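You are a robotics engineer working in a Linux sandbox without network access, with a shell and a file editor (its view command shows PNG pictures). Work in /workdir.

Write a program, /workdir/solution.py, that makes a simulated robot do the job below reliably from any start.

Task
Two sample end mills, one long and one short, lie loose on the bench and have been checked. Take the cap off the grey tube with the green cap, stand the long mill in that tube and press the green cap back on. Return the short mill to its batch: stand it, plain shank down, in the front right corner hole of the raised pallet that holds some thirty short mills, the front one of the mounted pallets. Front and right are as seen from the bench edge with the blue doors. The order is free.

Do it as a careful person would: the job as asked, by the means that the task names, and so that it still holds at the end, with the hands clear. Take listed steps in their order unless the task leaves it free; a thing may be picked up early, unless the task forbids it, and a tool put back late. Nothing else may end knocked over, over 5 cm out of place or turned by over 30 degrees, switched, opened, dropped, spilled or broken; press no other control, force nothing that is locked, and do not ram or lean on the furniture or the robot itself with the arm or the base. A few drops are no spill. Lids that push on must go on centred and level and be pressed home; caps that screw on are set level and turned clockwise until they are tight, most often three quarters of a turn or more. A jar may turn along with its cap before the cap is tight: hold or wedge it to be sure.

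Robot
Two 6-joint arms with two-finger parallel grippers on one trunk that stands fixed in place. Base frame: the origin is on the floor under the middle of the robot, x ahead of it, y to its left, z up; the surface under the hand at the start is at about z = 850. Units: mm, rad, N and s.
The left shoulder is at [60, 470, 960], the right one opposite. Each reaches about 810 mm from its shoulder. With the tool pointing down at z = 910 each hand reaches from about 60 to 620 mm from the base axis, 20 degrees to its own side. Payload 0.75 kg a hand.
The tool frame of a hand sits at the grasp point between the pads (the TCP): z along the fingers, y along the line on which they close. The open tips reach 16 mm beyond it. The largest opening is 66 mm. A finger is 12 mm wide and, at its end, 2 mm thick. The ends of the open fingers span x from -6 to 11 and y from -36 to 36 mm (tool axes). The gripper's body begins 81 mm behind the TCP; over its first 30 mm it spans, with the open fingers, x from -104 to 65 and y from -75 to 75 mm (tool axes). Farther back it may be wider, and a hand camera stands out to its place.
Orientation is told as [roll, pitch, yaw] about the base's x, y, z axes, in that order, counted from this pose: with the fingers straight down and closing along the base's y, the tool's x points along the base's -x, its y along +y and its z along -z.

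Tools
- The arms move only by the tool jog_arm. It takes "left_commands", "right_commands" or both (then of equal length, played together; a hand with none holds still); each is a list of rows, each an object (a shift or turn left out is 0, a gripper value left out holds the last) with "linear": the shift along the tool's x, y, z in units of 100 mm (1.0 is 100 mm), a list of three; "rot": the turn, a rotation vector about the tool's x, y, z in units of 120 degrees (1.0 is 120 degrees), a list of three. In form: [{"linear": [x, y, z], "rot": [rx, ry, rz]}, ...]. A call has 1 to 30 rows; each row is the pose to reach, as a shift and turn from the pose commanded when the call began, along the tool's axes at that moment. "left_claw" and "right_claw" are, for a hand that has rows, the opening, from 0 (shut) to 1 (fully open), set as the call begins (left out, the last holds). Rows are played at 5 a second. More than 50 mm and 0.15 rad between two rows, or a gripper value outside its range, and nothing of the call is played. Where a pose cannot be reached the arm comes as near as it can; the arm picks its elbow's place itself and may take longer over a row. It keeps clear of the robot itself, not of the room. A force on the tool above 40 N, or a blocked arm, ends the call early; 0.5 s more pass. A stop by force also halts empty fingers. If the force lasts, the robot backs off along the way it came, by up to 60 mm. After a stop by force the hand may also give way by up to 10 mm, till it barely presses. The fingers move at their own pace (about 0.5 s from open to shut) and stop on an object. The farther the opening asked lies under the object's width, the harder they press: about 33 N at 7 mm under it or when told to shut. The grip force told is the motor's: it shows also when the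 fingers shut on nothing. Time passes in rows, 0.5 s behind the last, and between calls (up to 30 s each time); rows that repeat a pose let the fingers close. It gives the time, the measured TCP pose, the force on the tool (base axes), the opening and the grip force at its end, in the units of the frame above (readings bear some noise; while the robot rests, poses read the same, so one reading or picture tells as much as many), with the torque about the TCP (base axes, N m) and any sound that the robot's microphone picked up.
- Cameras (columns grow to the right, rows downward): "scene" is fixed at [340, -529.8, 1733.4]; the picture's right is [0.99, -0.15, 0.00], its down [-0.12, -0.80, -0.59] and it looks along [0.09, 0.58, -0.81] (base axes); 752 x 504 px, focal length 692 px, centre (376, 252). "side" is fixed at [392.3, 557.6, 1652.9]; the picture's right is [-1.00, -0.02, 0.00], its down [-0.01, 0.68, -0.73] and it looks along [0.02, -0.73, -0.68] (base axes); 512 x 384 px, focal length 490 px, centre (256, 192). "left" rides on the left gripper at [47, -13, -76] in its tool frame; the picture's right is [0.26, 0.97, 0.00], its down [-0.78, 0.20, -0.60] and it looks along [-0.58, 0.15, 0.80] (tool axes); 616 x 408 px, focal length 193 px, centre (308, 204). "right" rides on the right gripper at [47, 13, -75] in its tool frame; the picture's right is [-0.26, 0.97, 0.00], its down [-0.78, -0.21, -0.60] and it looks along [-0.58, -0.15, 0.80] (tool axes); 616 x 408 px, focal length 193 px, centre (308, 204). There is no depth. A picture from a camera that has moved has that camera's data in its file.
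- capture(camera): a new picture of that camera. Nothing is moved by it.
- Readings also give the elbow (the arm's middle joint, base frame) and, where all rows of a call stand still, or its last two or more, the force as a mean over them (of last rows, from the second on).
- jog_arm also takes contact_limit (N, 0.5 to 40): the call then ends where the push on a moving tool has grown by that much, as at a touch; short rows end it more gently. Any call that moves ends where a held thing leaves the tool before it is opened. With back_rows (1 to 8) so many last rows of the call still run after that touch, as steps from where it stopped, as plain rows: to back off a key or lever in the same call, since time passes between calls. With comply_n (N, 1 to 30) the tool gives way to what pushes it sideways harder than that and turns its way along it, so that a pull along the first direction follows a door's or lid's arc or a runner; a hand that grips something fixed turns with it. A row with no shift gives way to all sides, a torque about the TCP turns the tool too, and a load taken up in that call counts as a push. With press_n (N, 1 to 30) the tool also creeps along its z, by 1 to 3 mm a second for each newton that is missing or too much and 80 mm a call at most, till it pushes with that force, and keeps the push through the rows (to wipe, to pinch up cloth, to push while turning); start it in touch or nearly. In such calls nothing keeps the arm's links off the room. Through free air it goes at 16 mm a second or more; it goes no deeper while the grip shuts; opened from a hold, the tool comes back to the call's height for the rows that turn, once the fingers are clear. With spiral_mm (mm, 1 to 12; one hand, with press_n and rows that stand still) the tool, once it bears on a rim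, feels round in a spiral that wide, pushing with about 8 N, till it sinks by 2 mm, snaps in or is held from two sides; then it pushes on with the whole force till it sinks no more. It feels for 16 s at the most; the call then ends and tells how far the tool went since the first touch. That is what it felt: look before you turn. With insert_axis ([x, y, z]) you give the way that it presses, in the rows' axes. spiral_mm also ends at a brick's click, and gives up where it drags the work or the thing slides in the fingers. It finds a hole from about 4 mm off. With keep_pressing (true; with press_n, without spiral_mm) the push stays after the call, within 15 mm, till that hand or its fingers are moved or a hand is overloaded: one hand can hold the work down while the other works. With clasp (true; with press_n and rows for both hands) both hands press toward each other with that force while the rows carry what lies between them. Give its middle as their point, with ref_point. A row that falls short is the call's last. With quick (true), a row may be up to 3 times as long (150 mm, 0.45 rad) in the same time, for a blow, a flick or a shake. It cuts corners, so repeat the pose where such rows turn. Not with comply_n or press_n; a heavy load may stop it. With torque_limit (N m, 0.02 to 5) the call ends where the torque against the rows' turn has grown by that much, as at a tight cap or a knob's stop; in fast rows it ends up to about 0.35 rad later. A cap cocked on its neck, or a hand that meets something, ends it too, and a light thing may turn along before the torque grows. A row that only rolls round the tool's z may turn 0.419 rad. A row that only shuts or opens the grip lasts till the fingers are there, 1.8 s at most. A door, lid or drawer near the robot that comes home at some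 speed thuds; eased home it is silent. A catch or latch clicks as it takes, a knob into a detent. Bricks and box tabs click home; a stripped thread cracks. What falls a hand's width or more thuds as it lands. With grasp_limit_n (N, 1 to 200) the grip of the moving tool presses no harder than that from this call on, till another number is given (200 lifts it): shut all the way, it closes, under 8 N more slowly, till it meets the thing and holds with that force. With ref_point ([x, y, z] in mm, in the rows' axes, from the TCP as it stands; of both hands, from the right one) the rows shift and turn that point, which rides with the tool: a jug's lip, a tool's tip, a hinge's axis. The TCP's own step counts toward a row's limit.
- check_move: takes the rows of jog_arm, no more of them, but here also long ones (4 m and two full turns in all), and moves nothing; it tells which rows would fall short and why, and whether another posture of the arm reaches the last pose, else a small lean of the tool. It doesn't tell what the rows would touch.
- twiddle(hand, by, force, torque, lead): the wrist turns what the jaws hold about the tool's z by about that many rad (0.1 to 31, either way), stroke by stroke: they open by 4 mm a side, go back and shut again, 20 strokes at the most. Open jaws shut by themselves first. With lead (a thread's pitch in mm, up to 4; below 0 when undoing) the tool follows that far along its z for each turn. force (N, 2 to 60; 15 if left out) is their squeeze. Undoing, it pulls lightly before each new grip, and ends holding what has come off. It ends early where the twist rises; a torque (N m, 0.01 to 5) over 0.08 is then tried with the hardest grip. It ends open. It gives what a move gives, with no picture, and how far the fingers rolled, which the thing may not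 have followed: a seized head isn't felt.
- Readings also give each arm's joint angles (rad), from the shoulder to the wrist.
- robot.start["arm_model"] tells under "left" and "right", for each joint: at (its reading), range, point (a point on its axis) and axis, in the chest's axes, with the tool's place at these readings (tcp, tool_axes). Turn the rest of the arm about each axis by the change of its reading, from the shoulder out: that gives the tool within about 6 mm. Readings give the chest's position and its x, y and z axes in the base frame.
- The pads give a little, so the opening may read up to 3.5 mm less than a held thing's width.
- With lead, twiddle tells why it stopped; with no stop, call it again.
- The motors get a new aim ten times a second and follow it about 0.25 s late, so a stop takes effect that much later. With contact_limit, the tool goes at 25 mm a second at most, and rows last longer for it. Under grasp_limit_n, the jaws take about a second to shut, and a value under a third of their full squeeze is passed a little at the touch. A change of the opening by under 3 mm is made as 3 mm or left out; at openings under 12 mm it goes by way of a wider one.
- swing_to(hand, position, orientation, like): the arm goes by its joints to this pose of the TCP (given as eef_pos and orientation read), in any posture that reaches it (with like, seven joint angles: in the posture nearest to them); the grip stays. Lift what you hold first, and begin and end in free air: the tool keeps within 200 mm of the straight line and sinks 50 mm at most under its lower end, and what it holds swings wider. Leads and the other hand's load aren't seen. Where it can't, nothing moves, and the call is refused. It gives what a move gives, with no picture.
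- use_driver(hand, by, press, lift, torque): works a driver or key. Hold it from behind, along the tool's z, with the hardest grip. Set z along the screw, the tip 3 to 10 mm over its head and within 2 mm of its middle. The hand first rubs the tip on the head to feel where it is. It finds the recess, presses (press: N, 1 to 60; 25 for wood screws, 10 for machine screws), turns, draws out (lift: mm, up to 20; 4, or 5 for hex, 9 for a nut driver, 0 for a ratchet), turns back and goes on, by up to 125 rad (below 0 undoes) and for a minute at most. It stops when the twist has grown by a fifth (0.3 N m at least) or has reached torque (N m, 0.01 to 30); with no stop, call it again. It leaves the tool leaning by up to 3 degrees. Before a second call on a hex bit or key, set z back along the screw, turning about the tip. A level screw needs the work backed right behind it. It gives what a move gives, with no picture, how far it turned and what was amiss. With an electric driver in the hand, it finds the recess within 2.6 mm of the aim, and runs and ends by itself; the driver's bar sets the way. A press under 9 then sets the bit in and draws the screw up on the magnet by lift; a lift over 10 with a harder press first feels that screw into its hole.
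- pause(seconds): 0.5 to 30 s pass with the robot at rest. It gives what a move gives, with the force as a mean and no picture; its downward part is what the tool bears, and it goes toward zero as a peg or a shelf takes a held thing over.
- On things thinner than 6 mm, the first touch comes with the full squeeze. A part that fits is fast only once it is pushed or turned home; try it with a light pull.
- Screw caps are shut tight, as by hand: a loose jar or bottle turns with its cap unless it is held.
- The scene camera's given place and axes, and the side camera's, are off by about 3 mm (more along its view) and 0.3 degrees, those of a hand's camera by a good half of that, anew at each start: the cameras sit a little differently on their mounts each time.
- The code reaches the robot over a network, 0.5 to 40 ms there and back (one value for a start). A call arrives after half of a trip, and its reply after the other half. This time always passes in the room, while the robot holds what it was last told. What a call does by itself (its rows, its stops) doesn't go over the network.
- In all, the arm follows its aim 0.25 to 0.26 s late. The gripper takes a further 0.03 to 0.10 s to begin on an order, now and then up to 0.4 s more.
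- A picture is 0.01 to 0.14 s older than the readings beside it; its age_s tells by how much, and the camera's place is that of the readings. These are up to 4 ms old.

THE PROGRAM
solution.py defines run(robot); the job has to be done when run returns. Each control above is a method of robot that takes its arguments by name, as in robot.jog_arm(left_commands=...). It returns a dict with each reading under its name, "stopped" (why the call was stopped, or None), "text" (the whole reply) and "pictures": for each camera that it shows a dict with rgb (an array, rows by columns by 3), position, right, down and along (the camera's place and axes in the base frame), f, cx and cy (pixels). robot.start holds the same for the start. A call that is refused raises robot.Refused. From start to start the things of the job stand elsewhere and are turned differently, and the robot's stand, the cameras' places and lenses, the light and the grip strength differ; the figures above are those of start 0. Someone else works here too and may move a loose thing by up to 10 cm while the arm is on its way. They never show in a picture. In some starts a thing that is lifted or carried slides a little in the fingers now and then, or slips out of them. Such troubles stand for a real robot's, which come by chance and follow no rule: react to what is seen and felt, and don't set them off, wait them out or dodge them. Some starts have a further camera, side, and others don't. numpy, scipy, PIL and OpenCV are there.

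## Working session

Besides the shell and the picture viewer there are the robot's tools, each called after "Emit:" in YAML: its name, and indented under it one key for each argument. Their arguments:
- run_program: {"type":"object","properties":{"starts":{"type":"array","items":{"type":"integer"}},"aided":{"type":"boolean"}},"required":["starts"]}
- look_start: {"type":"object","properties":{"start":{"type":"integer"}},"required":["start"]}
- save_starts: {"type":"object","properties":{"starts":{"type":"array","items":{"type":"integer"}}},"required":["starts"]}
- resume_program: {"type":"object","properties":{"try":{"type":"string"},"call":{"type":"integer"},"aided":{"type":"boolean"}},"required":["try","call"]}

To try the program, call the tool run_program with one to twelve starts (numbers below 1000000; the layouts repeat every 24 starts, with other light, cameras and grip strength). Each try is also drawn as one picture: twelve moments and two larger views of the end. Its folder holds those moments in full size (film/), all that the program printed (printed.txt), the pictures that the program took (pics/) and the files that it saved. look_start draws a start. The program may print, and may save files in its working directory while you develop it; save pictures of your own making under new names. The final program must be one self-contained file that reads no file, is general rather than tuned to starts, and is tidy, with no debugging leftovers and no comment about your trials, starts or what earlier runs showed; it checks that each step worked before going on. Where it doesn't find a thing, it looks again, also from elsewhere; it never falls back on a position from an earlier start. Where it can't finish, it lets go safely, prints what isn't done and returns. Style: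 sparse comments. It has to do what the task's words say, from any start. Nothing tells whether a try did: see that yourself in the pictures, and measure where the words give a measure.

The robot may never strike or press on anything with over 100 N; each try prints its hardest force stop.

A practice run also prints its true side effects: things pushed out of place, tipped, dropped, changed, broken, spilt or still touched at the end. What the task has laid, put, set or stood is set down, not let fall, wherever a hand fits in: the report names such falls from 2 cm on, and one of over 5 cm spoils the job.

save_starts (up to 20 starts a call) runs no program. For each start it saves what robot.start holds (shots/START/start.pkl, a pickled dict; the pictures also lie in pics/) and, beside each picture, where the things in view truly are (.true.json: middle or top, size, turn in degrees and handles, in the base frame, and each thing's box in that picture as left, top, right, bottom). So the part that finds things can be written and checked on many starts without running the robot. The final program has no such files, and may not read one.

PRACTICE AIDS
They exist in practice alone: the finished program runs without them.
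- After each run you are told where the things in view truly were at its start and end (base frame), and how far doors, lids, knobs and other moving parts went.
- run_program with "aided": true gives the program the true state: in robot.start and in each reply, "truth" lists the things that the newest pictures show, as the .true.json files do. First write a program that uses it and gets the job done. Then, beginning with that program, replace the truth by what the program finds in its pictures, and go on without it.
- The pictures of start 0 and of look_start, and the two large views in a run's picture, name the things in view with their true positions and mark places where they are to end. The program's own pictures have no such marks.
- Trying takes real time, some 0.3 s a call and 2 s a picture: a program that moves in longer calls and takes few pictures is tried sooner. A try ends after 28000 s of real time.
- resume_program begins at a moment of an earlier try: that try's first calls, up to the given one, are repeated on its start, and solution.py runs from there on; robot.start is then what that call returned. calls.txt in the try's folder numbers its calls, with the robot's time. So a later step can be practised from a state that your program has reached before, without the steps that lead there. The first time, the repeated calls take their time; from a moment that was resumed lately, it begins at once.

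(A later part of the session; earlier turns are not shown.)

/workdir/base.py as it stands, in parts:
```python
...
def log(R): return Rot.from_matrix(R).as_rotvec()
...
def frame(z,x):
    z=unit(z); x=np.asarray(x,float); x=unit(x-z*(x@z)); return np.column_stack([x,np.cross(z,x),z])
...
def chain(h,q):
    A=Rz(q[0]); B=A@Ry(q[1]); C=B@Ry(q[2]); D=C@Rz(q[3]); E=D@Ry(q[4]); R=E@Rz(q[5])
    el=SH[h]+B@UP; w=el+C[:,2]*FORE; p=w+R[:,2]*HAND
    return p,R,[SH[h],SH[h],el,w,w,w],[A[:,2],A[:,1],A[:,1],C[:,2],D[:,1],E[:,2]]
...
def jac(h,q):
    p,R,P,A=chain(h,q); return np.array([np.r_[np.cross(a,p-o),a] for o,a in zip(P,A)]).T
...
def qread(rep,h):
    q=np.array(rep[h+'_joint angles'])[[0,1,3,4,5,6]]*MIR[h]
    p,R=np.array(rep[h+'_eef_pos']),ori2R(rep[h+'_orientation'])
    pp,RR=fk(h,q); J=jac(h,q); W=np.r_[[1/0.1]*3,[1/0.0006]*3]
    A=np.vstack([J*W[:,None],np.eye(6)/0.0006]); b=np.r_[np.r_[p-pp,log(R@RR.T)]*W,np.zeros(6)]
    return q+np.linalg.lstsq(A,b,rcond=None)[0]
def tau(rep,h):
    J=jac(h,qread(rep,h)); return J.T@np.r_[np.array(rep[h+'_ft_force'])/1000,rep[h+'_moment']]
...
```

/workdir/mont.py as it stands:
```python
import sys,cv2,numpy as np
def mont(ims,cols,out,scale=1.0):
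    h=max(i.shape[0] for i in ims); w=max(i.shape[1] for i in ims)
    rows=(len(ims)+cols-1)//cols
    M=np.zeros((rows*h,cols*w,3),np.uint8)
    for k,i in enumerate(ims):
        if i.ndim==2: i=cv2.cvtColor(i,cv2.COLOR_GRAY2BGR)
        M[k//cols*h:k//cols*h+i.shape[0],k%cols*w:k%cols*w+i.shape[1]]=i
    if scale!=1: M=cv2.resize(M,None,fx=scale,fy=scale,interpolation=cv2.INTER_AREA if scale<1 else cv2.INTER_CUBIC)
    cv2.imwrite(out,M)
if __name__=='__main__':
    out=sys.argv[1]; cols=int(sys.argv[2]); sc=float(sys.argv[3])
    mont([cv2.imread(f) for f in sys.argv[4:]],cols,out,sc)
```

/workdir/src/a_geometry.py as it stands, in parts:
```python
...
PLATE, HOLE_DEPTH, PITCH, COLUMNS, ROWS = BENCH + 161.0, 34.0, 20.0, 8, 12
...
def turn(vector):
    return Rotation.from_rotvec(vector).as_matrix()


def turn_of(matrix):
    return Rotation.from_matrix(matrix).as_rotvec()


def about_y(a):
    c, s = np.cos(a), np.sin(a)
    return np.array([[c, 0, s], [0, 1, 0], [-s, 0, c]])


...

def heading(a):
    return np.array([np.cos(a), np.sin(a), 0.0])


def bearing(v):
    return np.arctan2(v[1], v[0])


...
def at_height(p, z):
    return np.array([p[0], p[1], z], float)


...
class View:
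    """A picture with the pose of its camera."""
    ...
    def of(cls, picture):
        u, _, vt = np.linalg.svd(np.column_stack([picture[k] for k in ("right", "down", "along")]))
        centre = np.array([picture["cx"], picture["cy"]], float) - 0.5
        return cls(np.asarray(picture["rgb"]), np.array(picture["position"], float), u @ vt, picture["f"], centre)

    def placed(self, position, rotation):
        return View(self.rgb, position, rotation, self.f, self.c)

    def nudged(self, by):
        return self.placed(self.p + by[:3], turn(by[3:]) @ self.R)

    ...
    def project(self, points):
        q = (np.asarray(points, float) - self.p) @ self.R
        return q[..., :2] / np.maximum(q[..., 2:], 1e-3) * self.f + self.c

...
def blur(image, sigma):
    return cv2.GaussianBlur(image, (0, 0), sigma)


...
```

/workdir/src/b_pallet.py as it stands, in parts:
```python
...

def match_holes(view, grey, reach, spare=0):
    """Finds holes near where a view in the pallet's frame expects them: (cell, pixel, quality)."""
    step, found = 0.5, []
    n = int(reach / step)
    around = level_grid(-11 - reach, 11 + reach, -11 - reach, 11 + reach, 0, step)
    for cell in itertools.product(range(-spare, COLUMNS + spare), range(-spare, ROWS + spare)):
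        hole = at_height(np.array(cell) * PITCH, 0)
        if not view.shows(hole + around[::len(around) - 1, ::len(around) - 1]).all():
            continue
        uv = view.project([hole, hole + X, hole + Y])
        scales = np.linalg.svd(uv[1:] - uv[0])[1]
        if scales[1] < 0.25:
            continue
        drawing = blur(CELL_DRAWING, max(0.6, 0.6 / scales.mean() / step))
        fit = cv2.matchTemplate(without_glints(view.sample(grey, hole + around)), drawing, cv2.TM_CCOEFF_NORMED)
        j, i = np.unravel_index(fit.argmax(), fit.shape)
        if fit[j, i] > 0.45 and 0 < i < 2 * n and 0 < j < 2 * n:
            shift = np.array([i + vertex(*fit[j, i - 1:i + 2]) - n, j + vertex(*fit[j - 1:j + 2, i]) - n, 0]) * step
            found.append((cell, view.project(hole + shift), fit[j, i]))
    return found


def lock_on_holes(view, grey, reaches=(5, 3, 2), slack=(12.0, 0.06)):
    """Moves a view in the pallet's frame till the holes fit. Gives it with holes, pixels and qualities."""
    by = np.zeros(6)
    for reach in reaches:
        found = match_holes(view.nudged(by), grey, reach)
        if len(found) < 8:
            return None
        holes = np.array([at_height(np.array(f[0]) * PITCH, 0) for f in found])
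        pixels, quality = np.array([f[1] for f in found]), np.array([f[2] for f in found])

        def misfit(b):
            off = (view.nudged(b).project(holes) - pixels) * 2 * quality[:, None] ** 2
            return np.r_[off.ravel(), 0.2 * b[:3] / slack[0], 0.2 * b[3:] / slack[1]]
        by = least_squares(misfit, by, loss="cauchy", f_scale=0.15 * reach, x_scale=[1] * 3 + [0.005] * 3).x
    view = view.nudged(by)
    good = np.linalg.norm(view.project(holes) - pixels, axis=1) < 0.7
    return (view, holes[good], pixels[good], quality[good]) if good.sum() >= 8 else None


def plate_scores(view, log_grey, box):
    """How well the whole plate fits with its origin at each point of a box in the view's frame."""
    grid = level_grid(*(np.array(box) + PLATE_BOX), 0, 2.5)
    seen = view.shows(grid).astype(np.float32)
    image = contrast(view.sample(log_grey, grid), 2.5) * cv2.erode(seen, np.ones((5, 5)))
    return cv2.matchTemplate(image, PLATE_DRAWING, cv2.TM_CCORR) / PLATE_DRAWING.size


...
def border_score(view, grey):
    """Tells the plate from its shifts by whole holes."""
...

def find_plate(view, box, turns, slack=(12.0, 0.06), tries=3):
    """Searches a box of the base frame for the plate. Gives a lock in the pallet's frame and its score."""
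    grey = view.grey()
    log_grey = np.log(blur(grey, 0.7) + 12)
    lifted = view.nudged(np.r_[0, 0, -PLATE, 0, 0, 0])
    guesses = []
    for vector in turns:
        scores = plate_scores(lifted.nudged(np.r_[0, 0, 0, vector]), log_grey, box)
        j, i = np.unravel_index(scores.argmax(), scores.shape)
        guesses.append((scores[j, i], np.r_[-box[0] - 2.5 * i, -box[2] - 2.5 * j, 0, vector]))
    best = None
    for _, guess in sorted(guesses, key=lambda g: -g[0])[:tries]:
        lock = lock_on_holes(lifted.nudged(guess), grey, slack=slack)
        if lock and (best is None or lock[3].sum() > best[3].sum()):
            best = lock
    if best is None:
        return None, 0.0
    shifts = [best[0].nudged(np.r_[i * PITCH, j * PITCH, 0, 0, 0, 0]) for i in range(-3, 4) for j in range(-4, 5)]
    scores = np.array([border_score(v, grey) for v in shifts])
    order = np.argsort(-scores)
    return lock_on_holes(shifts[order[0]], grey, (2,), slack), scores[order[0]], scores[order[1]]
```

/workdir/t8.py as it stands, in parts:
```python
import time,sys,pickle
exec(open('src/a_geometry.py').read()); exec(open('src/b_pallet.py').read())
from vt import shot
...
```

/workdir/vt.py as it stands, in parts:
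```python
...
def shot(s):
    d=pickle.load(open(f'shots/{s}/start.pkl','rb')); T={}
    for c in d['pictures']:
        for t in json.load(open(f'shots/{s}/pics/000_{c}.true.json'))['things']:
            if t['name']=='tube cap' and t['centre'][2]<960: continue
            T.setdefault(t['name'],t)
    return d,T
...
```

```bash
cd /workdir; python - <<'E'
exec(open('base.py').read())
np.set_printoptions(precision=1,suppress=True,linewidth=200)
L=pickle.load(open('runs/005_start1/log.pkl','rb'))
for n,kw,d in L[:12]:
    print(n,[k for k in d if not k.startswith(('left','right'))],d.get('clock'))
print(L[1][2]['text'][:900])
print(L[4][2]['text'][:300])
for n,kw,d in L:
    if n=='capture': print({k:v for k,v in d['pictures'][kw['camera']].items() if k!='rgb'}); print(d['text']); break
E
```

```text
start ['stopped', 'text', 'clock', 'chest position', 'chest axes', 'truth', 'arm_model', 'pictures'] 0.0
swing_to ['stopped', 'text', 'clock', 'chest position', 'chest axes', 'truth', 'pictures'] 0.8
jog_arm ['stopped', 'text', 'clock', 'chest position', 'chest axes', 'truth', 'pictures'] 3.3
swing_to ['stopped', 'text', 'clock', 'chest position', 'chest axes', 'truth', 'pictures'] 4.0
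jog_arm ['stopped', 'text', 'clock', 'chest position', 'chest axes', 'truth', 'pictures'] 6.9
jog_arm ['stopped', 'text', 'clock', 'chest position', 'chest axes', 'truth', 'pictures'] 37.2
jog_arm ['stopped', 'text', 'clock', 'chest position', 'chest axes', 'truth', 'pictures'] 38.3
jog_arm ['stopped', 'text', 'clock', 'chest position', 'chest axes', 'truth', 'pictures'] 39.4
capture ['stopped', 'text', 'taken', 'truth', 'pictures'] None
jog_arm ['stopped', 'text', 'clock', 'chest position', 'chest axes', 'truth', 'pictures'] 44.7
jog_arm ['stopped', 'text', 'clock', 'chest position', 'chest axes', 'truth', 'pictures'] 45.9
jog_arm ['stopped', 'text', 'clock', 'chest position', 'chest axes', 'truth', 'pictures'] 47.0
clock: 0.8
left_eef_pos: [306.6, 177.4, 1162.9]
left_orientation: [0.007, 0.007, -0.002]
left_ft_force: [2.9, -3.6, 2.8]
left_moment: [0.14, 0.21, -0.02]
left_grip_width: 66.0
left_finger_force: 0.0
left_joint angles: [0.871, 0.166, 0.0, 1.007, 0.0, 1.979, 0.869]
left_elbow: [130.0, 386.9, 1246.0]
right_eef_pos: [268.9, -109.1, 1161.4]
right_orientation: [-0.011, 0.005, 0.002]
right_ft_force: [8.7, 11.8, 12.1]
right_moment: [-0.22, 0.23, 0.03]
right_grip_width: 66.0
right_finger_force: 0.1
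right_joint angles: [1.045, 0.323, 0.0, 0.778, 0.0, 2.053, 1.044]
right_elbow: [135.7, -339.0, 1226.1]
chest position: [0.0, 0.1, 960.0]
chest axes: [[1.0, 0.0, 0.0], [0.0, 1.0, 0.0], [0.0, 0.0, 1.0]]
clock: 6.9
left_eef_pos: [277.5, 400.0, 1174.0]
left_orientation: [-0.005, -0.019, -0.002]
left_ft_force: [-0.4, 2.0, -1.9]
left_moment: [-0.19, -0.29, -0.01]
left_grip_width: 66.0
left_finger_force: 0.1
left_joint angles: [0.312, -0.372, 0.0, 1.557, -0.002, 1.937, 0.309]
left_elbow: [8.8, 486.0, 12
{'position': array([ 430.3,  162.8, 1154.3]), 'right': array([-0.8,  0.2, -0.6]), 'down': array([-0.1,  0.9,  0.5]), 'along': array([ 0.6,  0.5, -0.7]), 'f': 193.4, 'cx': 308.0, 'cy': 204.0, 'age_s': 0.022}
taken
```

```bash
cd /workdir; cat > t10.py <<'E'
exec(open('base.py').read())
np.set_printoptions(precision=2,suppress=True,linewidth=200)
rows=[]
for s in (0,1,3,6):
    L=pickle.load(open(f'runs/005_start{s}/log.pkl','rb'))
    for n,kw,d in L:
        if n=='jog_arm' and 'qc' in kw:
            h='left' if 'left_commands' in kw else 'right'
            q=qread(d,h); rows.append((s,h,q,kw['qc']-q,tau(d,h)))
def gt(h,q):
    p,R,P,A=chain(h,q)
    ms=[((P[1]+P[2])/2,0.8,2),((P[2]+P[3])/2,0.7,3),(P[3]+R[:,2]*90-R[:,0]*10,0.8,6)]
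    return np.array([sum(np.cross(c-P[j],[0,0,-9.81*m])@A[j] for c,m,k in ms if j<k)/1000 for j in range(6)])
lag=np.array([r[3] for r in rows])*1000; T=np.array([r[4] for r in rows]); G=np.array([gt(r[1],r[2]) for r in rows])
for j in range(6):
    A=np.c_[lag[:,j]/1000,G[:,j],np.ones(len(G))]
    c,res,_,_=np.linalg.lstsq(A,T[:,j],rcond=None); print(j,'tau = k*lag + a*G + b',c,'rms',np.std(T[:,j]-A@c),'std tau',T[:,j].std(),'G range',G[:,j].min(),G[:,j].max())
E
python t10.py; cat runs/004_start1/printed.txt | head -70
```

```text
0 tau = k*lag + a*G + b [36.47  0.   -0.05] rms 0.9751105089682145 std tau 0.9766966151613538 G range 0.0 0.0
1 tau = k*lag + a*G + b [17.6   0.04  0.58] rms 1.543875743741164 std tau 1.5461122495006678 G range 2.1733998911491983 8.132607402878733
2 tau = k*lag + a*G + b [-27.68   0.35  -1.6 ] rms 2.5942645889006695 std tau 2.6019272054624984 G range 3.101222653846853 4.067519337255104
3 tau = k*lag + a*G + b [-4.54  0.19 -0.01] rms 0.24212878772991966 std tau 0.25055727256605287 G range -0.5570868070178793 0.5529056598005886
4 tau = k*lag + a*G + b [-80.68  -0.57  -0.17] rms 1.9358384770552213 std tau 1.9699982516810357 G range -0.04555444751836029 0.684277659204122
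5 tau = k*lag + a*G + b [-2.04  0.01 -0.  ] rms 0.04751590322674998 std tau 0.048577940114728164 G range -0.07174046793500849 0.07042744652603071
 [14.1, 14.6, 5.3]
right_moment: [-0.14, 0.2, -0.07]
right_grip_width: 66.0
right_finger_force: 0.0
right_joint angles: [0.789, 0.262, 0.0, 1.309, 0.0, 1.609, 0.789]
right_elbow: [154.9, -374.0, 1234.0]
chest position: [0.0, 0.1, 960.0]
chest axes: [[1.0, 0.0, 0.0], [0.0, 1.0, 0.0], [0.0, 0.0, 1.0]]
swing cmd-q [ -3.3 -38.4   3.6   0.2  -3.3  -4.3] tau [  0.5  -5.1 -53.6   1.  -37.7   0.7] 1.4
10 cmd-q [  3.8 -26.9  -9.    0.5   2.    4.2] tau [-4.5 17.  11.2 -3.4 -3.2 -0.6] 2.3
20 cmd-q [  0.7 -17.2 -14.6  -0.    4.3   2.5] tau [ 2.5 12.9 25.1  0.3 11.6  0.1] 3.2
30 cmd-q [  2.7  -6.7 -13.7   2.5   3.5   3.7] tau [ 0.2 17.5 49.6 -1.4 26.9 -0.4] 4.1
40 cmd-q [  1.6  -3.7 -13.1   5.2   0.4   3. ] tau [-1.9 13.2 51.8 -3.6 31.2 -0.6] 5.0
50 cmd-q [  2.   -0.3 -19.7   2.8  10.    3.9] tau [-5.2 10.9 44.3 -4.6 28.  -0.2] 5.9
40 cmd-q [ -2.  -10.3  -9.2  -4.7  -1.2  -0.6] tau [ 5.   9.4 29.9  2.5 18.   0.5] 6.8
30 cmd-q [ -4.4 -20.3  -1.4  -0.4   1.6  -2.4] tau [  1.6 -18.4 -41.1   2.7 -20.    0.5] 7.8
20 cmd-q [ -2.4 -31.    4.3  -2.6  -6.7  -0.6] tau [  4.  -12.3 -44.4   3.3 -26.2   0.2] 8.7
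10 cmd-q [ -2.7 -39.1   2.6  -4.   -5.8  -0.5] tau [  2.2  -6.3 -54.2   2.5 -37.3   0.4] 9.6
0 cmd-q [ -5.3 -38.7   1.7   2.2  -2.   -4.2] tau [  1.6  -6.4 -53.2   2.  -36.    0.8] 10.5
-10 cmd-q [ -4.  -41.4   4.4   1.2  -6.2  -3.1] tau [  0.7  -5.5 -55.4   0.1 -37.9   0.3] 11.4
-20 cmd-q [ -4.1 -40.6   4.5  -1.8  -7.4  -5.2] tau [  5.8  -4.7 -50.7   2.9 -35.    0.3] 12.3
-30 cmd-q [ -4.  -36.8   0.6  -0.2  -2.7  -5.8] tau [  5.7  -6.9 -54.2   2.8 -36.1   0.3] 13.2
-40 cmd-q [ -1.2 -38.7   4.3  -3.1  -7.1  -4. ] tau [  3.4  -7.1 -55.4   1.5 -37.1   0.4] 14.2
-50 cmd-q [ -1.2 -38.4   5.   -2.6  -5.9  -4.8] tau [  4.8  -6.  -55.7   1.7 -37.6  -0. ] 15.1
-40 cmd-q [  0.2 -27.9  -5.2   7.3   3.5  -3.6] tau [ -6.9   5.5 -15.7  -4.2 -17.6  -0.6] 16.0
-30 cmd-q [  2.6 -17.7 -14.8   2.    6.6  -0.6] tau [-0.  21.6 31.2 -0.1 10.3 -0.3] 16.9
-20 cmd-q [  1.5  -7.9 -12.2   3.3   1.6   0.5] tau [-5.9 21.3 51.7 -3.4 25.9 -0.5] 17.8
-10 cmd-q [  5.2  -2.  -15.9   0.3   3.9   5.4] tau [-1.3 16.2 53.6 -1.4 30.4 -0.7] 18.7
0 cmd-q [  0.8  -4.  -12.7   5.    2.    1.2] tau [-2.9 14.3 51.6 -2.1 30.9  0. ] 19.6
10 cmd-q [  3.7  -3.9 -12.7   1.1   0.5   4. ] tau [-3.2 18.9 54.5 -2.8 29.9 -0.5] 20.6
20 cmd-q [  1.5  -4.9 -12.3   4.6  -0.4   2.8] tau [-4.7 20.4 54.9 -3.7 29.7 -0.4] 21.5
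30 cmd-q [  3.5   1.6 -19.4   2.4   7.9   5.1] tau [-2.5  9.2 45.8 -2.6 28.7 -0.3] 22.4
0 cmd-q [ -2.6 -28.3   0.1  -2.8  -8.6  -2. ] tau [  0.8  -7.3 -42.6   1.1 -27.    0.4] 23.3
pause cmd-q [ -2.  -27.7  -9.    0.2   1.7  -1.7] tau [  3.6  -0.9 -38.2   2.7 -27.4   0.5] 26.8
pause cmd-q [ -1.7 -23.5 -12.2   0.7   1.8  -1.5] tau [-0.   7.3 -8.1  0.7 -9.9  0.3] 37.3
15.7, 8.1, 4.0]
right_moment: [-0.15, 0.29, -0.03]
right_grip_width: 66.0
right_finger_force: 0.0
right_joint angles: [0.401, 0.216, 0.0, 1.377, -0.065, 0.56, 0.079]
right_elbow: [173.0, -422.0, 1240.0]
chest position: [0.0, 0.1, 960.0]
chest axes: [[1.0, 0.0, 0.0], [0.0, 1.0, 0.0], [0.0, 0.0, 1.0]]
swing cmd-q [ -2.  -41.   -0.5  -1.1  -9.3  -2.9] tau [  8.8   8.6 -35.9   0.9 -22.9  -0.2] 39.2
10 cmd-q [ -0.1 -31.  -10.3  -3.5  -6.4   2.9] tau [ 4.8 34.7 36.1  0.6 13.3 -0.5] 40.1
20 cmd-q [  1.6 -20.7 -15.3   6.   -1.6  -1.9] tau [-4.2 25.4 39.6 -1.4 19.2 -1.1] 41.0
30 cmd-q [  1.2 -10.5 -19.6   2.5   6.5   3.5] tau [-5.7 21.1 49.5 -0.4 25.1  0.1] 41.9
40 cmd-q [  0.1  -6.1 -13.1  10.3  -1.9  -8.1] tau [-4.2 11.  52.1 -1.2 29.4 -0.6] 42.8
50 cmd-q [  0.5  -3.4 -19.2   7.9   5.8  -0. ] tau [-1.  11.8 51.8 -1.4 29.1 -1.3] 43.8
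40 cmd-q [  1.2 -14.4  -6.  -14.5  -8.   10.9] tau [ 7.2 -5.3  6.4  0.9  6.6 -0.3] 44.7
30 cmd-q [ -3.7 -24.1  -2.1   1.   -2.5  -7.2] tau [  8.6 -11.4 -40.2   2.  -21.4   0.7] 45.6
20 cmd-q [ -0.4 -33.7  -1.  -11.1  -5.3   9. ] tau [  7.8  -7.3 -46.5   0.7 -26.3  -0.1] 46.5
10 cmd-q [ -2.3 -41.4   0.6  -3.8  -7.1  -2.6] tau [  7.2   3.5 -46.3   1.4 -28.2   0.8] 47.4
0 cmd-q [ -1.7 -40.6  -0.3 -10.6  -5.9   7.8] tau [  5.8   4.4 -46.6  -0.  -28.2  -0.4] 48.3
-10 cmd-q [ -4.8 -39.8  -1.8   4.   -2.8  -8.4] tau [  6.4   1.6 -48.8   1.5 -28.9   1.1] 49.2
-20 cmd-q [ -2.6 -42.3   1.1   9.5  -6.6  -8.5] tau [ -2.1   2.9 -47.9  -0.8 -28.2   0.3] 50.1
-30 cmd-q [ -0.6 -42.5   3.3  -8.9  -8.7   6.8] tau [ 11.7   5.7 -45.4   1.2 -27.4   0. ] 51.0
-40 cmd-q [ -4.5 -40.   -0.8   3.7  -4.1  -6.6] tau [  4.1   1.5 -47.7   0.8 -27.4   1. ] 52.0
-50 cmd-q [ -0.2 -38.   -3.7   5.4  -2.7  -5.2] tau [ -5.6  -0.4 -50.2  -1.5 -27.9   0.5] 52.9
-40 cmd-q [  3.  -27.3 -14.9  -0.3   6.8   4.9] tau [-9.5 28.6 12.9 -1.   1.1  0.2] 53.8
-30 cmd-q [  0.5 -16.8 -15.8  11.6  -1.1 -10.1] tau [-4.6 24.6 44.5  0.3 20.5  0.1] 54.7
-20 cmd-q [  2.1  -7.2 -13.9  -0.3  -3.4  -0. ] tau [-2.7 18.  53.4 -0.5 27.6 -0.9] 55.6
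-10 cmd-q [  3.   -5.3 -14.4  -0.9  -3.9  10.2] tau [-4.9 17.5 55.  -1.4 29.  -1.2] 56.5
0 cmd-q [  0.9  -3.6 -18.    8.8   0.9  -4.1] tau [-8.3 12.7 48.5 -0.2 26.1  0.4] 57.4
10 cmd-q [  2.6  -1.9 -19.5   0.2   3.8   4. ] tau [-4.1 10.5 50.5 -1.1 28.5 -1. ] 58.4
20 cmd-q [  2.   -5.5 -11.5  -3.8  -7.5   3.5] tau [-1.6 20.6 56.9 -0.5 29.8 -0.6] 59.3
30 cmd-q [  3.9  -5.  -10.2  -3.   -6.1   6.3] tau [-2.9 13.3 52.6 -0.8 28.8 -0.4] 60.2
0 cmd-q [ -1.6 -34.6  -5.9 -12.3  -2.6   6. ] tau [  3.    3.9 -43.4   1.3 -26.1   1.1] 61.1
pause cmd-q [ -1.1 -33.1  -8.1 -12.3  -1.9   6.1] tau [  5.3  10.4 -31.6   1.7 -20.4   0.9] 64.6
pause cmd-q [  0.2 -29.  -11.  -11.9  -1.2   6.3] tau [  3.   12.5 -12.6   1.2  -9.9   0.7] 75.1
```

```bash
cd /workdir; python - <<'E'
import re
s=open('src/a_geometry.py').read()
old=s[s.index('def about_y(a):'):s.index('def heading(a):')]
new='''def about(i, j, angle):
    c, s = np.cos(angle), np.sin(angle)
    matrix = np.zeros(np.shape(angle) + (3, 3))
    matrix[..., i, i], matrix[..., j, j], matrix[..., j, i], matrix[..., i, j] = c, c, s, -s
    matrix[..., 3 - i - j, 3 - i - j] = 1
    return matrix


def about_y(angle):
    return about(2, 0, angle)


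def about_z(angle):
    return about(0, 1, angle)


'''
s=s.replace(old,new)
open('src/a_geometry.py','w').write(s)
s=open('src/b_pallet.py').read()
i=s.index('def find_plate(')
s=s[:i]+'''def find_plate(view, box, turns):
    """Searches a box of the base frame for the plate. Gives the view in the pallet's frame, the holes
    that it shows and by how much the border tells that place from the next best."""
    grey = view.grey()
    log_grey = np.log(blur(grey, 0.7) + 12)
    lifted = view.nudged(np.r_[0, 0, -PLATE, 0, 0, 0])
    guesses = []
    for vector in turns:
        scores = plate_scores(lifted.nudged(np.r_[0, 0, 0, vector]), log_grey, box)
        j, i = np.unravel_index(scores.argmax(), scores.shape)
        guesses.append((scores[j, i], np.r_[-box[0] - 2.5 * i, -box[2] - 2.5 * j, 0, vector]))
    guesses.sort(key=lambda guess: -guess[0])
    locks = [lock for _, guess in guesses[:3] if (lock := lock_on_holes(lifted.nudged(guess), grey))]
    if not locks:
        return None
    locked = max(locks, key=lambda lock: lock[2])[0]
    shifts = [locked.nudged(np.r_[i * PITCH, j * PITCH, 0, 0, 0, 0]) for i in range(-3, 4) for j in range(-4, 5)]
    scores = np.array([border_score(shifted, grey) for shifted in shifts])
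    second, best = np.argsort(scores)[-2:]
    lock = lock_on_holes(shifts[best], grey, (2,))
    return lock and (lock[0], lock[1], (scores[best] - scores[second]) * (scores[best] > 0.9))
'''
s=s.replace('''def lock_on_holes(view, grey, reaches=(5, 3, 2), slack=(12.0, 0.06)):
    """Moves a view in the pallet's frame till the holes fit. Gives it with holes, pixels and qualities."""''','''def lock_on_holes(view, grey, reaches=(5, 3, 2), slack=(12.0, 0.06)):
    """Moves a view in the pallet's frame till the holes fit. Gives it, these holes and their summed quality."""''')
s=s.replace("return (view, holes[good], pixels[good], quality[good]) if good.sum() >= 8 else None","return (view, holes[good], quality[good].sum()) if good.sum() >= 8 else None")
s=s.replace("def match_holes(view, grey, reach, spare=0):","def match_holes(view, grey, reach):").replace("range(-spare, COLUMNS + spare), range(-spare, ROWS + spare)","range(COLUMNS), range(ROWS)")
open('src/b_pallet.py','w').write(s)
E
cat > src/c_kinematics.py <<'E'


# ---- The arms' geometry. Joint angles count as for the right arm; the left arm's readings are mirrored.

SHOULDER = {"left": np.array([60.0, 470.0, 960.0]), "right": np.array([60.0, -470.0, 960.0])}
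SIGNS = {"left": np.array([-1.0, 1, 1, -1, 1, -1]), "right": np.ones(6)}
UPPER_ARM, FOREARM, HAND = np.array([59.5, 0.0, 300.0]), 300.0, 199.8
LOW = np.array([-3.05, -1.81, 0.04, -3.05, -1.83, -3.05])
HIGH = np.array([3.05, 1.22, 3.10, 3.05, 2.19, 3.05])
TCP = np.zeros(3)
WIDEST = 66.0


class Chain:
    """The places of an arm's links for joint angles of shape (..., 6)."""

    def __init__(self, side, q):
        waist = about_z(q[..., 0])
        upper = waist @ about_y(q[..., 1])
        fore = upper @ about_y(q[..., 2])
        rolled = fore @ about_z(q[..., 3])
        self.R = rolled @ about_y(q[..., 4]) @ about_z(q[..., 5])
        self.shoulder = SHOULDER[side]
        self.elbow = self.shoulder + upper @ UPPER_ARM
        self.wrist = self.elbow + fore[..., 2] * FOREARM
        self.p = self.wrist + self.R[..., 2] * HAND
        self.axes = [waist[..., 2], waist[..., 1], waist[..., 1], fore[..., 2], rolled[..., 1], self.R[..., 2]]

    def point(self, local):
        return self.p + self.R @ local

    def local(self, point):
        return (point - self.p) @ self.R

    def jacobian(self, point):
        pivots = np.array([self.shoulder, self.shoulder, self.elbow, self.wrist, self.wrist, self.wrist])
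        return np.hstack([np.cross(self.axes, point - pivots), self.axes]).T


def postures(side, p, R):
    """The elbow-up joint angles that give a pose of the TCP."""
    wrist = p - R[:, 2] * HAND - SHOULDER[side]
    upper, kink = np.linalg.norm(UPPER_ARM), np.arctan2(UPPER_ARM[0], UPPER_ARM[2])
    cosine = (wrist @ wrist - upper ** 2 - FOREARM ** 2) / (2 * upper * FOREARM)
    if abs(cosine) > 1:
        return []
    bend = np.arccos(cosine)
    lean = np.arctan2(np.hypot(*wrist[:2]), wrist[2]) - np.arctan2(FOREARM * np.sin(bend), upper + FOREARM * cosine)
    w = (about_z(bearing(wrist)) @ about_y(lean + bend)).T @ R
    return [np.array([bearing(wrist), lean - kink, bend + kink, np.arctan2(s * w[1, 2], s * w[0, 2]),
                      s * np.arccos(np.clip(w[2, 2], -1, 1)), np.arctan2(s * w[2, 1], -s * w[2, 0])]) for s in (1, -1)]


def solve(side, p, R, seed, at=TCP, loose=False):
    """Joint angles near seed that bring the tool's point `at` to p. If loose, the heading counts little."""
    weight = np.array([1, 1, 1, 400, 400, 6 if loose else 400])
    q = seed.copy()
    for _ in range(25):
        chain = Chain(side, q)
        point = chain.point(at)
        miss = np.r_[p - point, turn_of(R @ chain.R.T)] * weight
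        rows = np.vstack([chain.jacobian(point) * weight[:, None], 3 * np.eye(6)])
        step = np.linalg.lstsq(rows, np.r_[miss, 3 * (seed - q)], rcond=None)[0]
        q += step / max(1, np.abs(step).max() / 0.3)
        if np.abs(step).max() < 1e-5:
            break
    return q if np.linalg.norm(miss) < 3 else None


def hand_spheres(width):
    """The gripper as rows of x, y, z, radius in the tool's frame."""
    finger = [(0, 1, 11, 5), (1, 2, 2, 6), (2, 4, -9, 8), (2, 7, -22, 11), (2, 11, -40, 16), (2, 12, -62, 22)]
    rail = [(x, y, -96, 21) for x in (-8, 18) for y in range(-60, 61, 30)]
    cover = [(x, y, z, 22) for x in (-88, -62) for y in (-11, 11) for z in (-97, -121)]
    rest = [(48, -13, -86, 21), (48, 13, -86, 21), (0, 0, -135, 44), (0, 0, -168, 42), (0, 0, -200, 42)]
    return np.array([(x, s * (width / 2 + y), z, r) for x, y, z, r in finger for s in (1, -1)] + rail + cover + rest)


def rod_spheres(a, b, radius):
    count = int(np.linalg.norm(b - a) / (1.5 * radius)) + 2
    return np.column_stack([np.linspace(a, b, count), np.full(count, radius)])
E
cat > t11.py <<'E'
import time,sys,pickle
for f in ('a_geometry','b_pallet','c_kinematics'): exec(open(f'src/{f}.py').read())
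from vt import shot
import base
TU=[np.radians(r) for r in itertools.product((-6,-3,0,3,6),repeat=3) if np.linalg.norm(r)<7.5]
out=[]
for s in (0,1,3,6):
    L=pickle.load(open(f'runs/005_start{s}/log.pkl','rb')); H=np.array(shot(s)[1]['front pallet front right hole']['top'])
    for n,kw,d in L:
        if 'left_eef_pos' in d: last=d
        if n!='capture': continue
        h=kw['camera']; v=View.of(d['pictures'][h])
        r=find_plate(v,(H[0]-45,H[0]+45,H[1]-45,H[1]+45),TU)
        if r is None: print('none'); continue
        out.append(dict(s=s,h=h,H=H,q=base.qread(last,h),cp=v.p,cR=v.R,p=r[0].p,R=r[0].R,holes=r[1],sure=r[2]))
        print(s,h,len(r[1]),round(r[2],2),end=' | ')
pickle.dump(out,open('cal2.pkl','wb'))
E
time python t11.py
```

```text
0 right 19 0.38 | 0 right 17 0.6 | 0 right 41 1.33 | 0 right 22 0.9 | 0 right 52 1.56 | 0 right 49 1.18 | 0 right 46 1.82 | 0 right 24 0.89 | 0 right 50 1.25 | 0 right 37 1.17 | 0 right 43 1.24 | 0 right 22 0.78 | 0 right 23 0.93 | 0 right 20 0.7 | 0 right 16 0.6 | 0 right 47 1.55 | 1 left 37 1.26 | 1 left 43 1.0 | 1 left 23 0.89 | 1 left 54 1.58 | 1 left 60 1.45 | 1 left 48 2.11 | 1 left 28 1.2 | 1 left 46 1.92 | 1 left 37 1.97 | 1 left 37 1.7 | 1 left 40 1.11 | 1 left 47 1.22 | 1 left 52 1.36 | 1 left 47 1.14 | 1 left 42 0.82 | 1 left 39 1.17 | 1 right 31 1.41 | 1 right 28 0.7 | 1 right 25 0.52 | 1 right 33 1.44 | 1 right 25 0.65 | 1 right 56 2.26 | 1 right 34 1.52 | 1 right 56 2.33 | 1 right 64 2.44 | 1 right 63 2.85 | 1 right 65 1.68 | 1 right 14 0.49 | 1 right 47 1.33 | 1 right 33 1.05 | 1 right 41 0.86 | 1 right 44 1.54 | 3 right 30 0.79 | 3 right 26 0.93 | 3 right 41 1.36 | 3 right 18 0.99 | 3 right 39 1.42 | 3 right 40 1.75 | 3 right 34 0.28 | 3 right 36 1.49 | 3 right 50 1.72 | 3 right 31 1.69 | 3 right 21 0.7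 | 3 right 25 1.02 | 3 right 33 1.84 | 3 right 28 0.96 | 3 right 41 2.14 | 3 right 25 0.76 | 6 left 51 1.3 | 6 left 32 0.6 | 6 left 56 1.72 | 6 left 54 1.83 | 6 left 37 0.58 | 6 left 52 1.22 | 6 left 55 1.55 | 6 left 57 1.17 | 6 left 63 2.0 | 6 left 58 1.92 | 6 left 55 1.82 | 6 left 54 1.54 | 6 left 58 1.13 | 6 left 26 0.65 | 6 left 41 0.5 | 6 left 53 0.65 | 
real	1m38.397s
user	1m38.017s
sys	0m0.203s
```

```bash
cd /workdir; cat > t12.py <<'E'
import time,sys,pickle
for f in ('a_geometry','b_pallet','c_kinematics'): exec(open(f'src/{f}.py').read())
import base
np.set_printoptions(precision=2,suppress=True,linewidth=200)
D=pickle.load(open('cal2.pkl','rb'))
def gt(h,q):
    p,R,P,A=base.chain(h,q)
    ms=[((P[1]+P[2])/2,0.8,2),((P[2]+P[3])/2,0.7,3),(P[3]+R[:,2]*90-R[:,0]*10,0.8,6)]
    return np.array([sum(np.cross(c-P[j],[0,0,-9.81*m])@A[j] for c,m,k in ms if j<k)/1000 for j in range(6)])
for d in D:
    c=Chain(d['h'],d['q']); d['mp']=c.local(d['cp']); d['mR']=c.R.T@d['cR']; d['G']=gt(d['h'],d['q'])
for h in ('left','right'):
    print(h,np.mean([d['mp'] for d in D if d['h']==h],0),np.std([d['mp'] for d in D if d['h']==h],0)); 
    with np.printoptions(precision=4): print(np.mean([d['mR'] for d in D if d['h']==h],0))
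for mode in ('off','flex','flex+f'):
  print(mode)
  for key in sorted({(d['s'],d['h']) for d in D}):
    dd=[d for d in D if (d['s'],d['h'])==key]; h=key[1]; H=at_height(dd[0]['H'],PLATE)
    def res(t):
        out=[]
        for d in dd:
            dq=np.radians(t[:6]).copy()
            if 'flex' in mode: dq+=np.radians(d['G']*np.r_[0,t[12:16],0])
            c=Chain(h,d['q']+dq); p=c.point(d['mp']+t[6:9])-H-np.r_[t[16:18],0]; R=c.R@turn(np.radians(t[9:12]))@d['mR']
            m=d['holes'].mean(0)
            a=(m-d['p'])@d['R']; 
            if '+f' in mode: a=a*[1,1,1+t[18]/100]
            out.append(np.r_[(m-p)@R-a,np.degrees(turn_of(d['R'].T@R))*5])
        return np.array(out)
    pri=np.r_[[.05]*6,[.4]*3,[3]*3,[.5]*4,1,1,1]
    r=least_squares(lambda t:np.r_[res(t).ravel(),t*pri],np.zeros(19),loss='soft_l1')
    e=res(r.x); print(key,r.x,'\n     rms mm',np.sqrt((e[:,:3]**2).mean(0)),'deg',np.sqrt((e[:,3:]**2).mean(0))/5)
E
time python t12.py
```

```text
left [ 47.06 -12.48 -74.88] [0.57 0.61 0.28]
[[ 0.2563 -0.7755 -0.577 ]
 [ 0.9666  0.2059  0.1527]
 [ 0.0004 -0.5969  0.8023]]
right [ 46.93  12.63 -75.67] [0.75 0.72 0.44]
[[-0.2556 -0.7758 -0.577 ]
 [ 0.9668 -0.205  -0.1526]
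 [ 0.0001 -0.5968  0.8024]]
off
(0, 'right') [-0.24  0.21 -0.1   0.17  1.44 -1.21  1.64  1.1  -4.11  0.15 -0.21 -0.01  0.   -0.    0.    0.   -4.37  0.2   0.  ] 
     rms mm [0.3  0.54 0.43] deg [0.1  0.18 0.13]
(1, 'left') [ 1.23 -0.42  0.26 -4.2   0.88  0.84 -0.59 -0.08 -2.65  0.15 -0.08  0.    0.   -0.    0.   -0.   -2.5  -2.21  0.  ] 
     rms mm [0.28 0.18 0.33] deg [0.07 0.05 0.08]
(1, 'right') [-0.19  0.14 -0.11  0.48 -0.01 -1.49  0.49  0.23 -1.56 -0.18  0.01 -0.   -0.   -0.   -0.   -0.   -0.17 -0.02  0.  ] 
     rms mm [0.17 0.17 0.34] deg [0.07 0.06 0.06]
(3, 'right') [ 1.56  0.46 -0.56 -4.09 -3.88 -0.45 -1.06  0.58 -1.68  0.05 -0.02 -0.02  0.    0.   -0.    0.   14.02 -0.39  0.  ] 
     rms mm [0.56 0.51 0.67] deg [0.14 0.15 0.11]
(6, 'left') [ 1.57 -0.26 -0.08 -5.39  0.    1.08  0.91 -1.05  1.78  0.02 -0.03  0.01 -0.    0.   -0.   -0.    0.67 -5.31  0.  ] 
     rms mm [0.57 0.31 0.35] deg [0.11 0.08 0.13]
flex
(0, 'right') [-0.22  0.39 -0.47  0.16  1.64 -1.2   1.62  1.13 -4.4   0.15 -0.19 -0.01 -0.01  0.08  0.   -0.41 -4.32  0.36  0.  ] 
     rms mm [0.31 0.53 0.37] deg [0.11 0.17 0.13]
(1, 'left') [ 1.24 -0.44 -0.23 -4.17  0.85  0.85 -0.58 -0.17 -2.21  0.13 -0.1   0.   -0.    0.13  0.15  0.06 -2.2  -2.27  0.  ] 
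     rms mm [0.26 0.18 0.31] deg [0.08 0.06 0.07]
(1, 'right') [-0.2   0.08 -0.53  0.52 -0.01 -1.51  0.48  0.19 -1.62 -0.16 -0.01 -0.    0.02  0.09 -0.18  0.06 -0.01  0.09  0.  ] 
     rms mm [0.24 0.17 0.29] deg [0.06 0.05 0.05]
(3, 'right') [ 1.56 -0.27  0.74 -4.05 -3.93 -0.47 -0.89  0.41 -1.28  0.02 -0.   -0.01  0.06 -0.23  0.22  0.06 12.67 -0.71  0.  ] 
     rms mm [0.46 0.63 0.69] deg [0.14 0.13 0.1 ]
(6, 'left') [ 1.55 -0.27  0.61 -5.26 -0.03  1.05  0.89 -1.17  2.53  0.01 -0.02  0.01 -0.02 -0.15  0.37  0.18  0.64 -4.97  0.  ] 
     rms mm [0.55 0.24 0.36] deg [0.11 0.07 0.1 ]
flex+f
(0, 'right') [-0.22  0.4  -0.48  0.16  1.64 -1.2   1.68  1.15 -4.47  0.15 -0.19 -0.01 -0.01  0.08  0.   -0.41 -4.3   0.36  0.04] 
     rms mm [0.31 0.53 0.37] deg [0.11 0.17 0.13]
(1, 'left') [ 1.24 -0.46 -0.16 -4.18  0.85  0.86 -1.08  0.01 -1.5   0.13 -0.1   0.   -0.    0.12  0.16  0.05 -2.36 -2.16 -0.4 ] 
     rms mm [0.25 0.18 0.27] deg [0.08 0.06 0.07]
(1, 'right') [-0.21  0.13 -0.55  0.52 -0.   -1.51  0.08  0.1  -1.15 -0.16 -0.01 -0.    0.01  0.09 -0.19  0.04 -0.01  0.07 -0.3 ] 
     rms mm [0.23 0.18 0.28] deg [0.06 0.05 0.05]
(3, 'right') [ 1.56 -0.24  0.72 -4.05 -3.92 -0.47 -1.19  0.3  -0.98  0.02 -0.   -0.01  0.06 -0.24  0.21  0.06 12.65 -0.73 -0.21] 
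     rms mm [0.46 0.62 0.68] deg [0.14 0.13 0.1 ]
(6, 'left') [ 1.55 -0.27  0.62 -5.26 -0.03  1.05  0.8  -1.15  2.66  0.01 -0.02  0.01 -0.02 -0.16  0.37  0.18  0.64 -4.95 -0.07] 
     rms mm [0.55 0.25 0.35] deg [0.11 0.07 0.1 ]
real	0m7.162s
user	0m7.261s
sys	0m0.040s
```

```bash
cd /workdir; cat > t13.py <<'E'
exec(open('t12.py').read().split("for mode in")[0])
for key in sorted({(d['s'],d['h']) for d in D}):
    dd=[d for d in D if (d['s'],d['h'])==key]; h=key[1]; H=at_height(dd[0]['H'],PLATE)
    def res(t,sh):
        out=[]
        for d in dd:
            dq=np.radians(t[:6]).copy()
            c=Chain(h,d['q']+dq); p=c.point(d['mp']+t[6:9])-H-np.r_[t[12:15]]-sh; R=c.R@turn(np.radians(t[9:12]))@d['mR']
            m=d['holes'].mean(0)
            a=(m-d['p'])@d['R']; 
            out.append(np.r_[(m-p)@R-a,np.degrees(turn_of(d['R'].T@R))*5])
        return np.array(out)
    for name,sh,pp in (('fixed',[0,0,0],[10,10,10]),('fixed+20',[20,0,0],[10,10,10]),('free',[0,0,0],[.001,.001,10]),('freez',[0,0,0],[.001,.001,.001])):
        pri=np.r_[[.02]*6,[.2]*3,[2]*3,pp]
        r=least_squares(lambda t:np.r_[res(t,np.array(sh)).ravel(),t*pri],np.zeros(15))
        e=res(r.x,np.array(sh)); sd=np.sqrt(np.diag(np.linalg.inv(r.jac.T@r.jac)))*0.45
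        print(key,name,r.x,'rms',np.sqrt((e**2).mean()).round(2), 'sd',sd[12:] if 'free' in name else '')
E
time python t13.py
```

```text
left [ 47.06 -12.48 -74.88] [0.57 0.61 0.28]
[[ 0.2563 -0.7755 -0.577 ]
 [ 0.9666  0.2059  0.1527]
 [ 0.0004 -0.5969  0.8023]]
right [ 46.93  12.63 -75.67] [0.75 0.72 0.44]
[[-0.2556 -0.7758 -0.577 ]
 [ 0.9668 -0.205  -0.1526]
 [ 0.0001 -0.5968  0.8024]]
(0, 'right') fixed [-0.45  1.01 -1.15  0.22  1.59 -1.34  1.36  1.66 -4.7   0.19 -0.17 -0.04 -0.07 -0.   -0.05] rms 0.83 sd 
(0, 'right') fixed+20 [-1.27  4.44 -5.81  0.36  2.18 -1.81  0.2   3.98 -5.52  0.31  0.02 -0.22 -0.35 -0.06 -0.23] rms 3.02 sd 
(0, 'right') free [-0.13  0.12  0.05  0.15  1.42 -1.13  1.7   1.15 -4.34  0.18 -0.22 -0.   -5.54  0.93 -0.  ] rms 0.56 sd [0.41 0.49 0.04]
(0, 'right') freez [-0.1   0.3  -0.02  0.13  1.32 -1.1   1.76  1.12 -3.64  0.17 -0.23 -0.   -4.54  1.73 -1.73] rms 0.55 sd [0.65 0.63 0.87]
(1, 'left') fixed [ 1.5  -0.47  0.31 -4.25  0.75  1.03 -1.14 -0.55 -1.71  0.09 -0.04  0.   -0.03 -0.03 -0.01] rms 0.53 sd 
(1, 'left') fixed+20 [ 2.37  1.54 -2.12 -4.18  0.47  1.71 -3.8  -3.15  3.17 -0.37  0.16 -0.02 -0.16 -0.04 -0.09] rms 2.06 sd 
(1, 'left') free [ 1.06 -0.24  0.08 -4.17  0.98  0.71 -0.34  0.35 -3.65  0.2  -0.1  -0.   -3.85 -3.86  0.  ] rms 0.24 sd [0.55 0.6  0.04]
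(1, 'left') freez [ 1.05 -0.26  0.08 -4.17  0.99  0.71 -0.34  0.32 -3.8   0.2  -0.1  -0.   -4.03 -3.79  0.28] rms 0.24 sd [0.68 0.62 0.62]
(1, 'right') fixed [-0.2   0.17 -0.14  0.49 -0.02 -1.49  0.57  0.24 -1.58 -0.18  0.   -0.   -0.   -0.   -0.01] rms 0.28 sd 
(1, 'right') fixed+20 [-0.94  0.84 -1.24  0.55 -0.51 -2.14  6.31 -0.21  8.53 -0.45 -0.36  0.07 -0.17 -0.04 -0.12] rms 1.88 sd 
(1, 'right') free [-0.18  0.16 -0.12  0.48 -0.   -1.47  0.43  0.25 -1.83 -0.18  0.01 -0.   -0.51  0.05 -0.  ] rms 0.28 sd [0.51 0.43 0.04]
(1, 'right') freez [-0.18  0.22 -0.14  0.48 -0.03 -1.46  0.46  0.29 -1.49 -0.17  0.01 -0.   -0.08  0.25 -0.67] rms 0.27 sd [0.64 0.46 0.6 ]
(3, 'right') fixed [ 2.07 -1.39  1.8  -4.12 -4.09 -0.21 -0.14 -1.97 -3.08 -0.24 -0.17 -0.04  0.11 -0.01  0.05] rms 1.46 sd 
(3, 'right') fixed+20 [ 1.38  1.26 -1.61 -4.08 -3.78 -0.51 -1.26  1.81 -0.92  0.18  0.03 -0.01 -0.03 -0.01 -0.03] rms 0.7 sd 
(3, 'right') free [ 1.45  0.69 -0.85 -4.08 -3.83 -0.49 -1.4   0.98 -1.96  0.08  0.03 -0.02 15.79 -1.26 -0.01] rms 0.6 sd [0.54 0.57 0.04]
(3, 'right') freez [ 1.45  1.   -1.01 -4.07 -3.91 -0.52 -1.39  0.67 -0.64  0.05  0.05 -0.01 17.61 -0.   -2.77] rms 0.57 sd [0.71 0.65 0.7 ]
(6, 'left') fixed [ 1.85 -0.94  0.75 -5.51 -0.12  1.24  1.2  -2.11  2.09 -0.07 -0.04  0.02  0.04 -0.06  0.05] rms 0.8 sd 
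(6, 'left') fixed+20 [ 2.5   0.15 -0.72 -5.18 -0.77  1.54  4.9  -0.19 11.54  0.3  -0.61  0.02 -0.17  0.02 -0.1 ] rms 1.85 sd 
(6, 'left') free [ 1.51 -0.11 -0.27 -5.36  0.    1.05  0.96 -0.75  1.97  0.05 -0.03  0.01  1.14 -6.47  0.01] rms 0.46 sd [0.47 0.53 0.04]
(6, 'left') freez [ 1.51 -0.33 -0.16 -5.38  0.08  1.12  1.02 -0.64  1.28  0.06 -0.03  0.01  0.05 -5.76  1.84] rms 0.45 sd [0.63 0.59 0.71]
real	0m4.101s
user	0m4.163s
sys	0m0.077s
```

```bash
cd /workdir; cat > t14.py <<'E'
exec(open('t12.py').read().split("for h in ('left'")[0])
from mont import mont
L=pickle.load(open('runs/005_start3/log.pkl','rb')); caps=[d for n,kw,d in L if n=='capture']
dd=[d for d in D if d['s']==3]; ims=[]
for k in (2,5,8,14):
    v=View.of(caps[k]['pictures']['right']); print(v.f, dd[k]['p']+at_height(dd[k]['H'],PLATE)-v.p)
    w=v.placed(dd[k]['p'],dd[k]['R']); im=cv2.resize(v.rgb[...,::-1],None,fx=2,fy=2,interpolation=cv2.INTER_CUBIC)
    for u in w.project(dd[k]['holes']): cv2.circle(im,tuple(np.round(u*2+.5).astype(int)),1,(0,255,0),-1)
    u=w.project(np.zeros(3))*2+.5; cv2.circle(im,tuple(np.round(u).astype(int)),4,(0,0,255),1)
    x,y=int(u[0]),int(u[1]); x0=np.clip(x-330,0,1232-660); y0=np.clip(y-200,0,816-480)
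    ims.append(im[y0:y0+480,x0:x0+660])
mont(ims,2,'v/a.png')
E
python t14.py
```

```text
193.4 [-13.48   8.58   2.49]
193.4 [-14.12   9.89   3.69]
193.4 [-14.97   9.69   4.79]
193.4 [-11.26   9.42   0.04]
```

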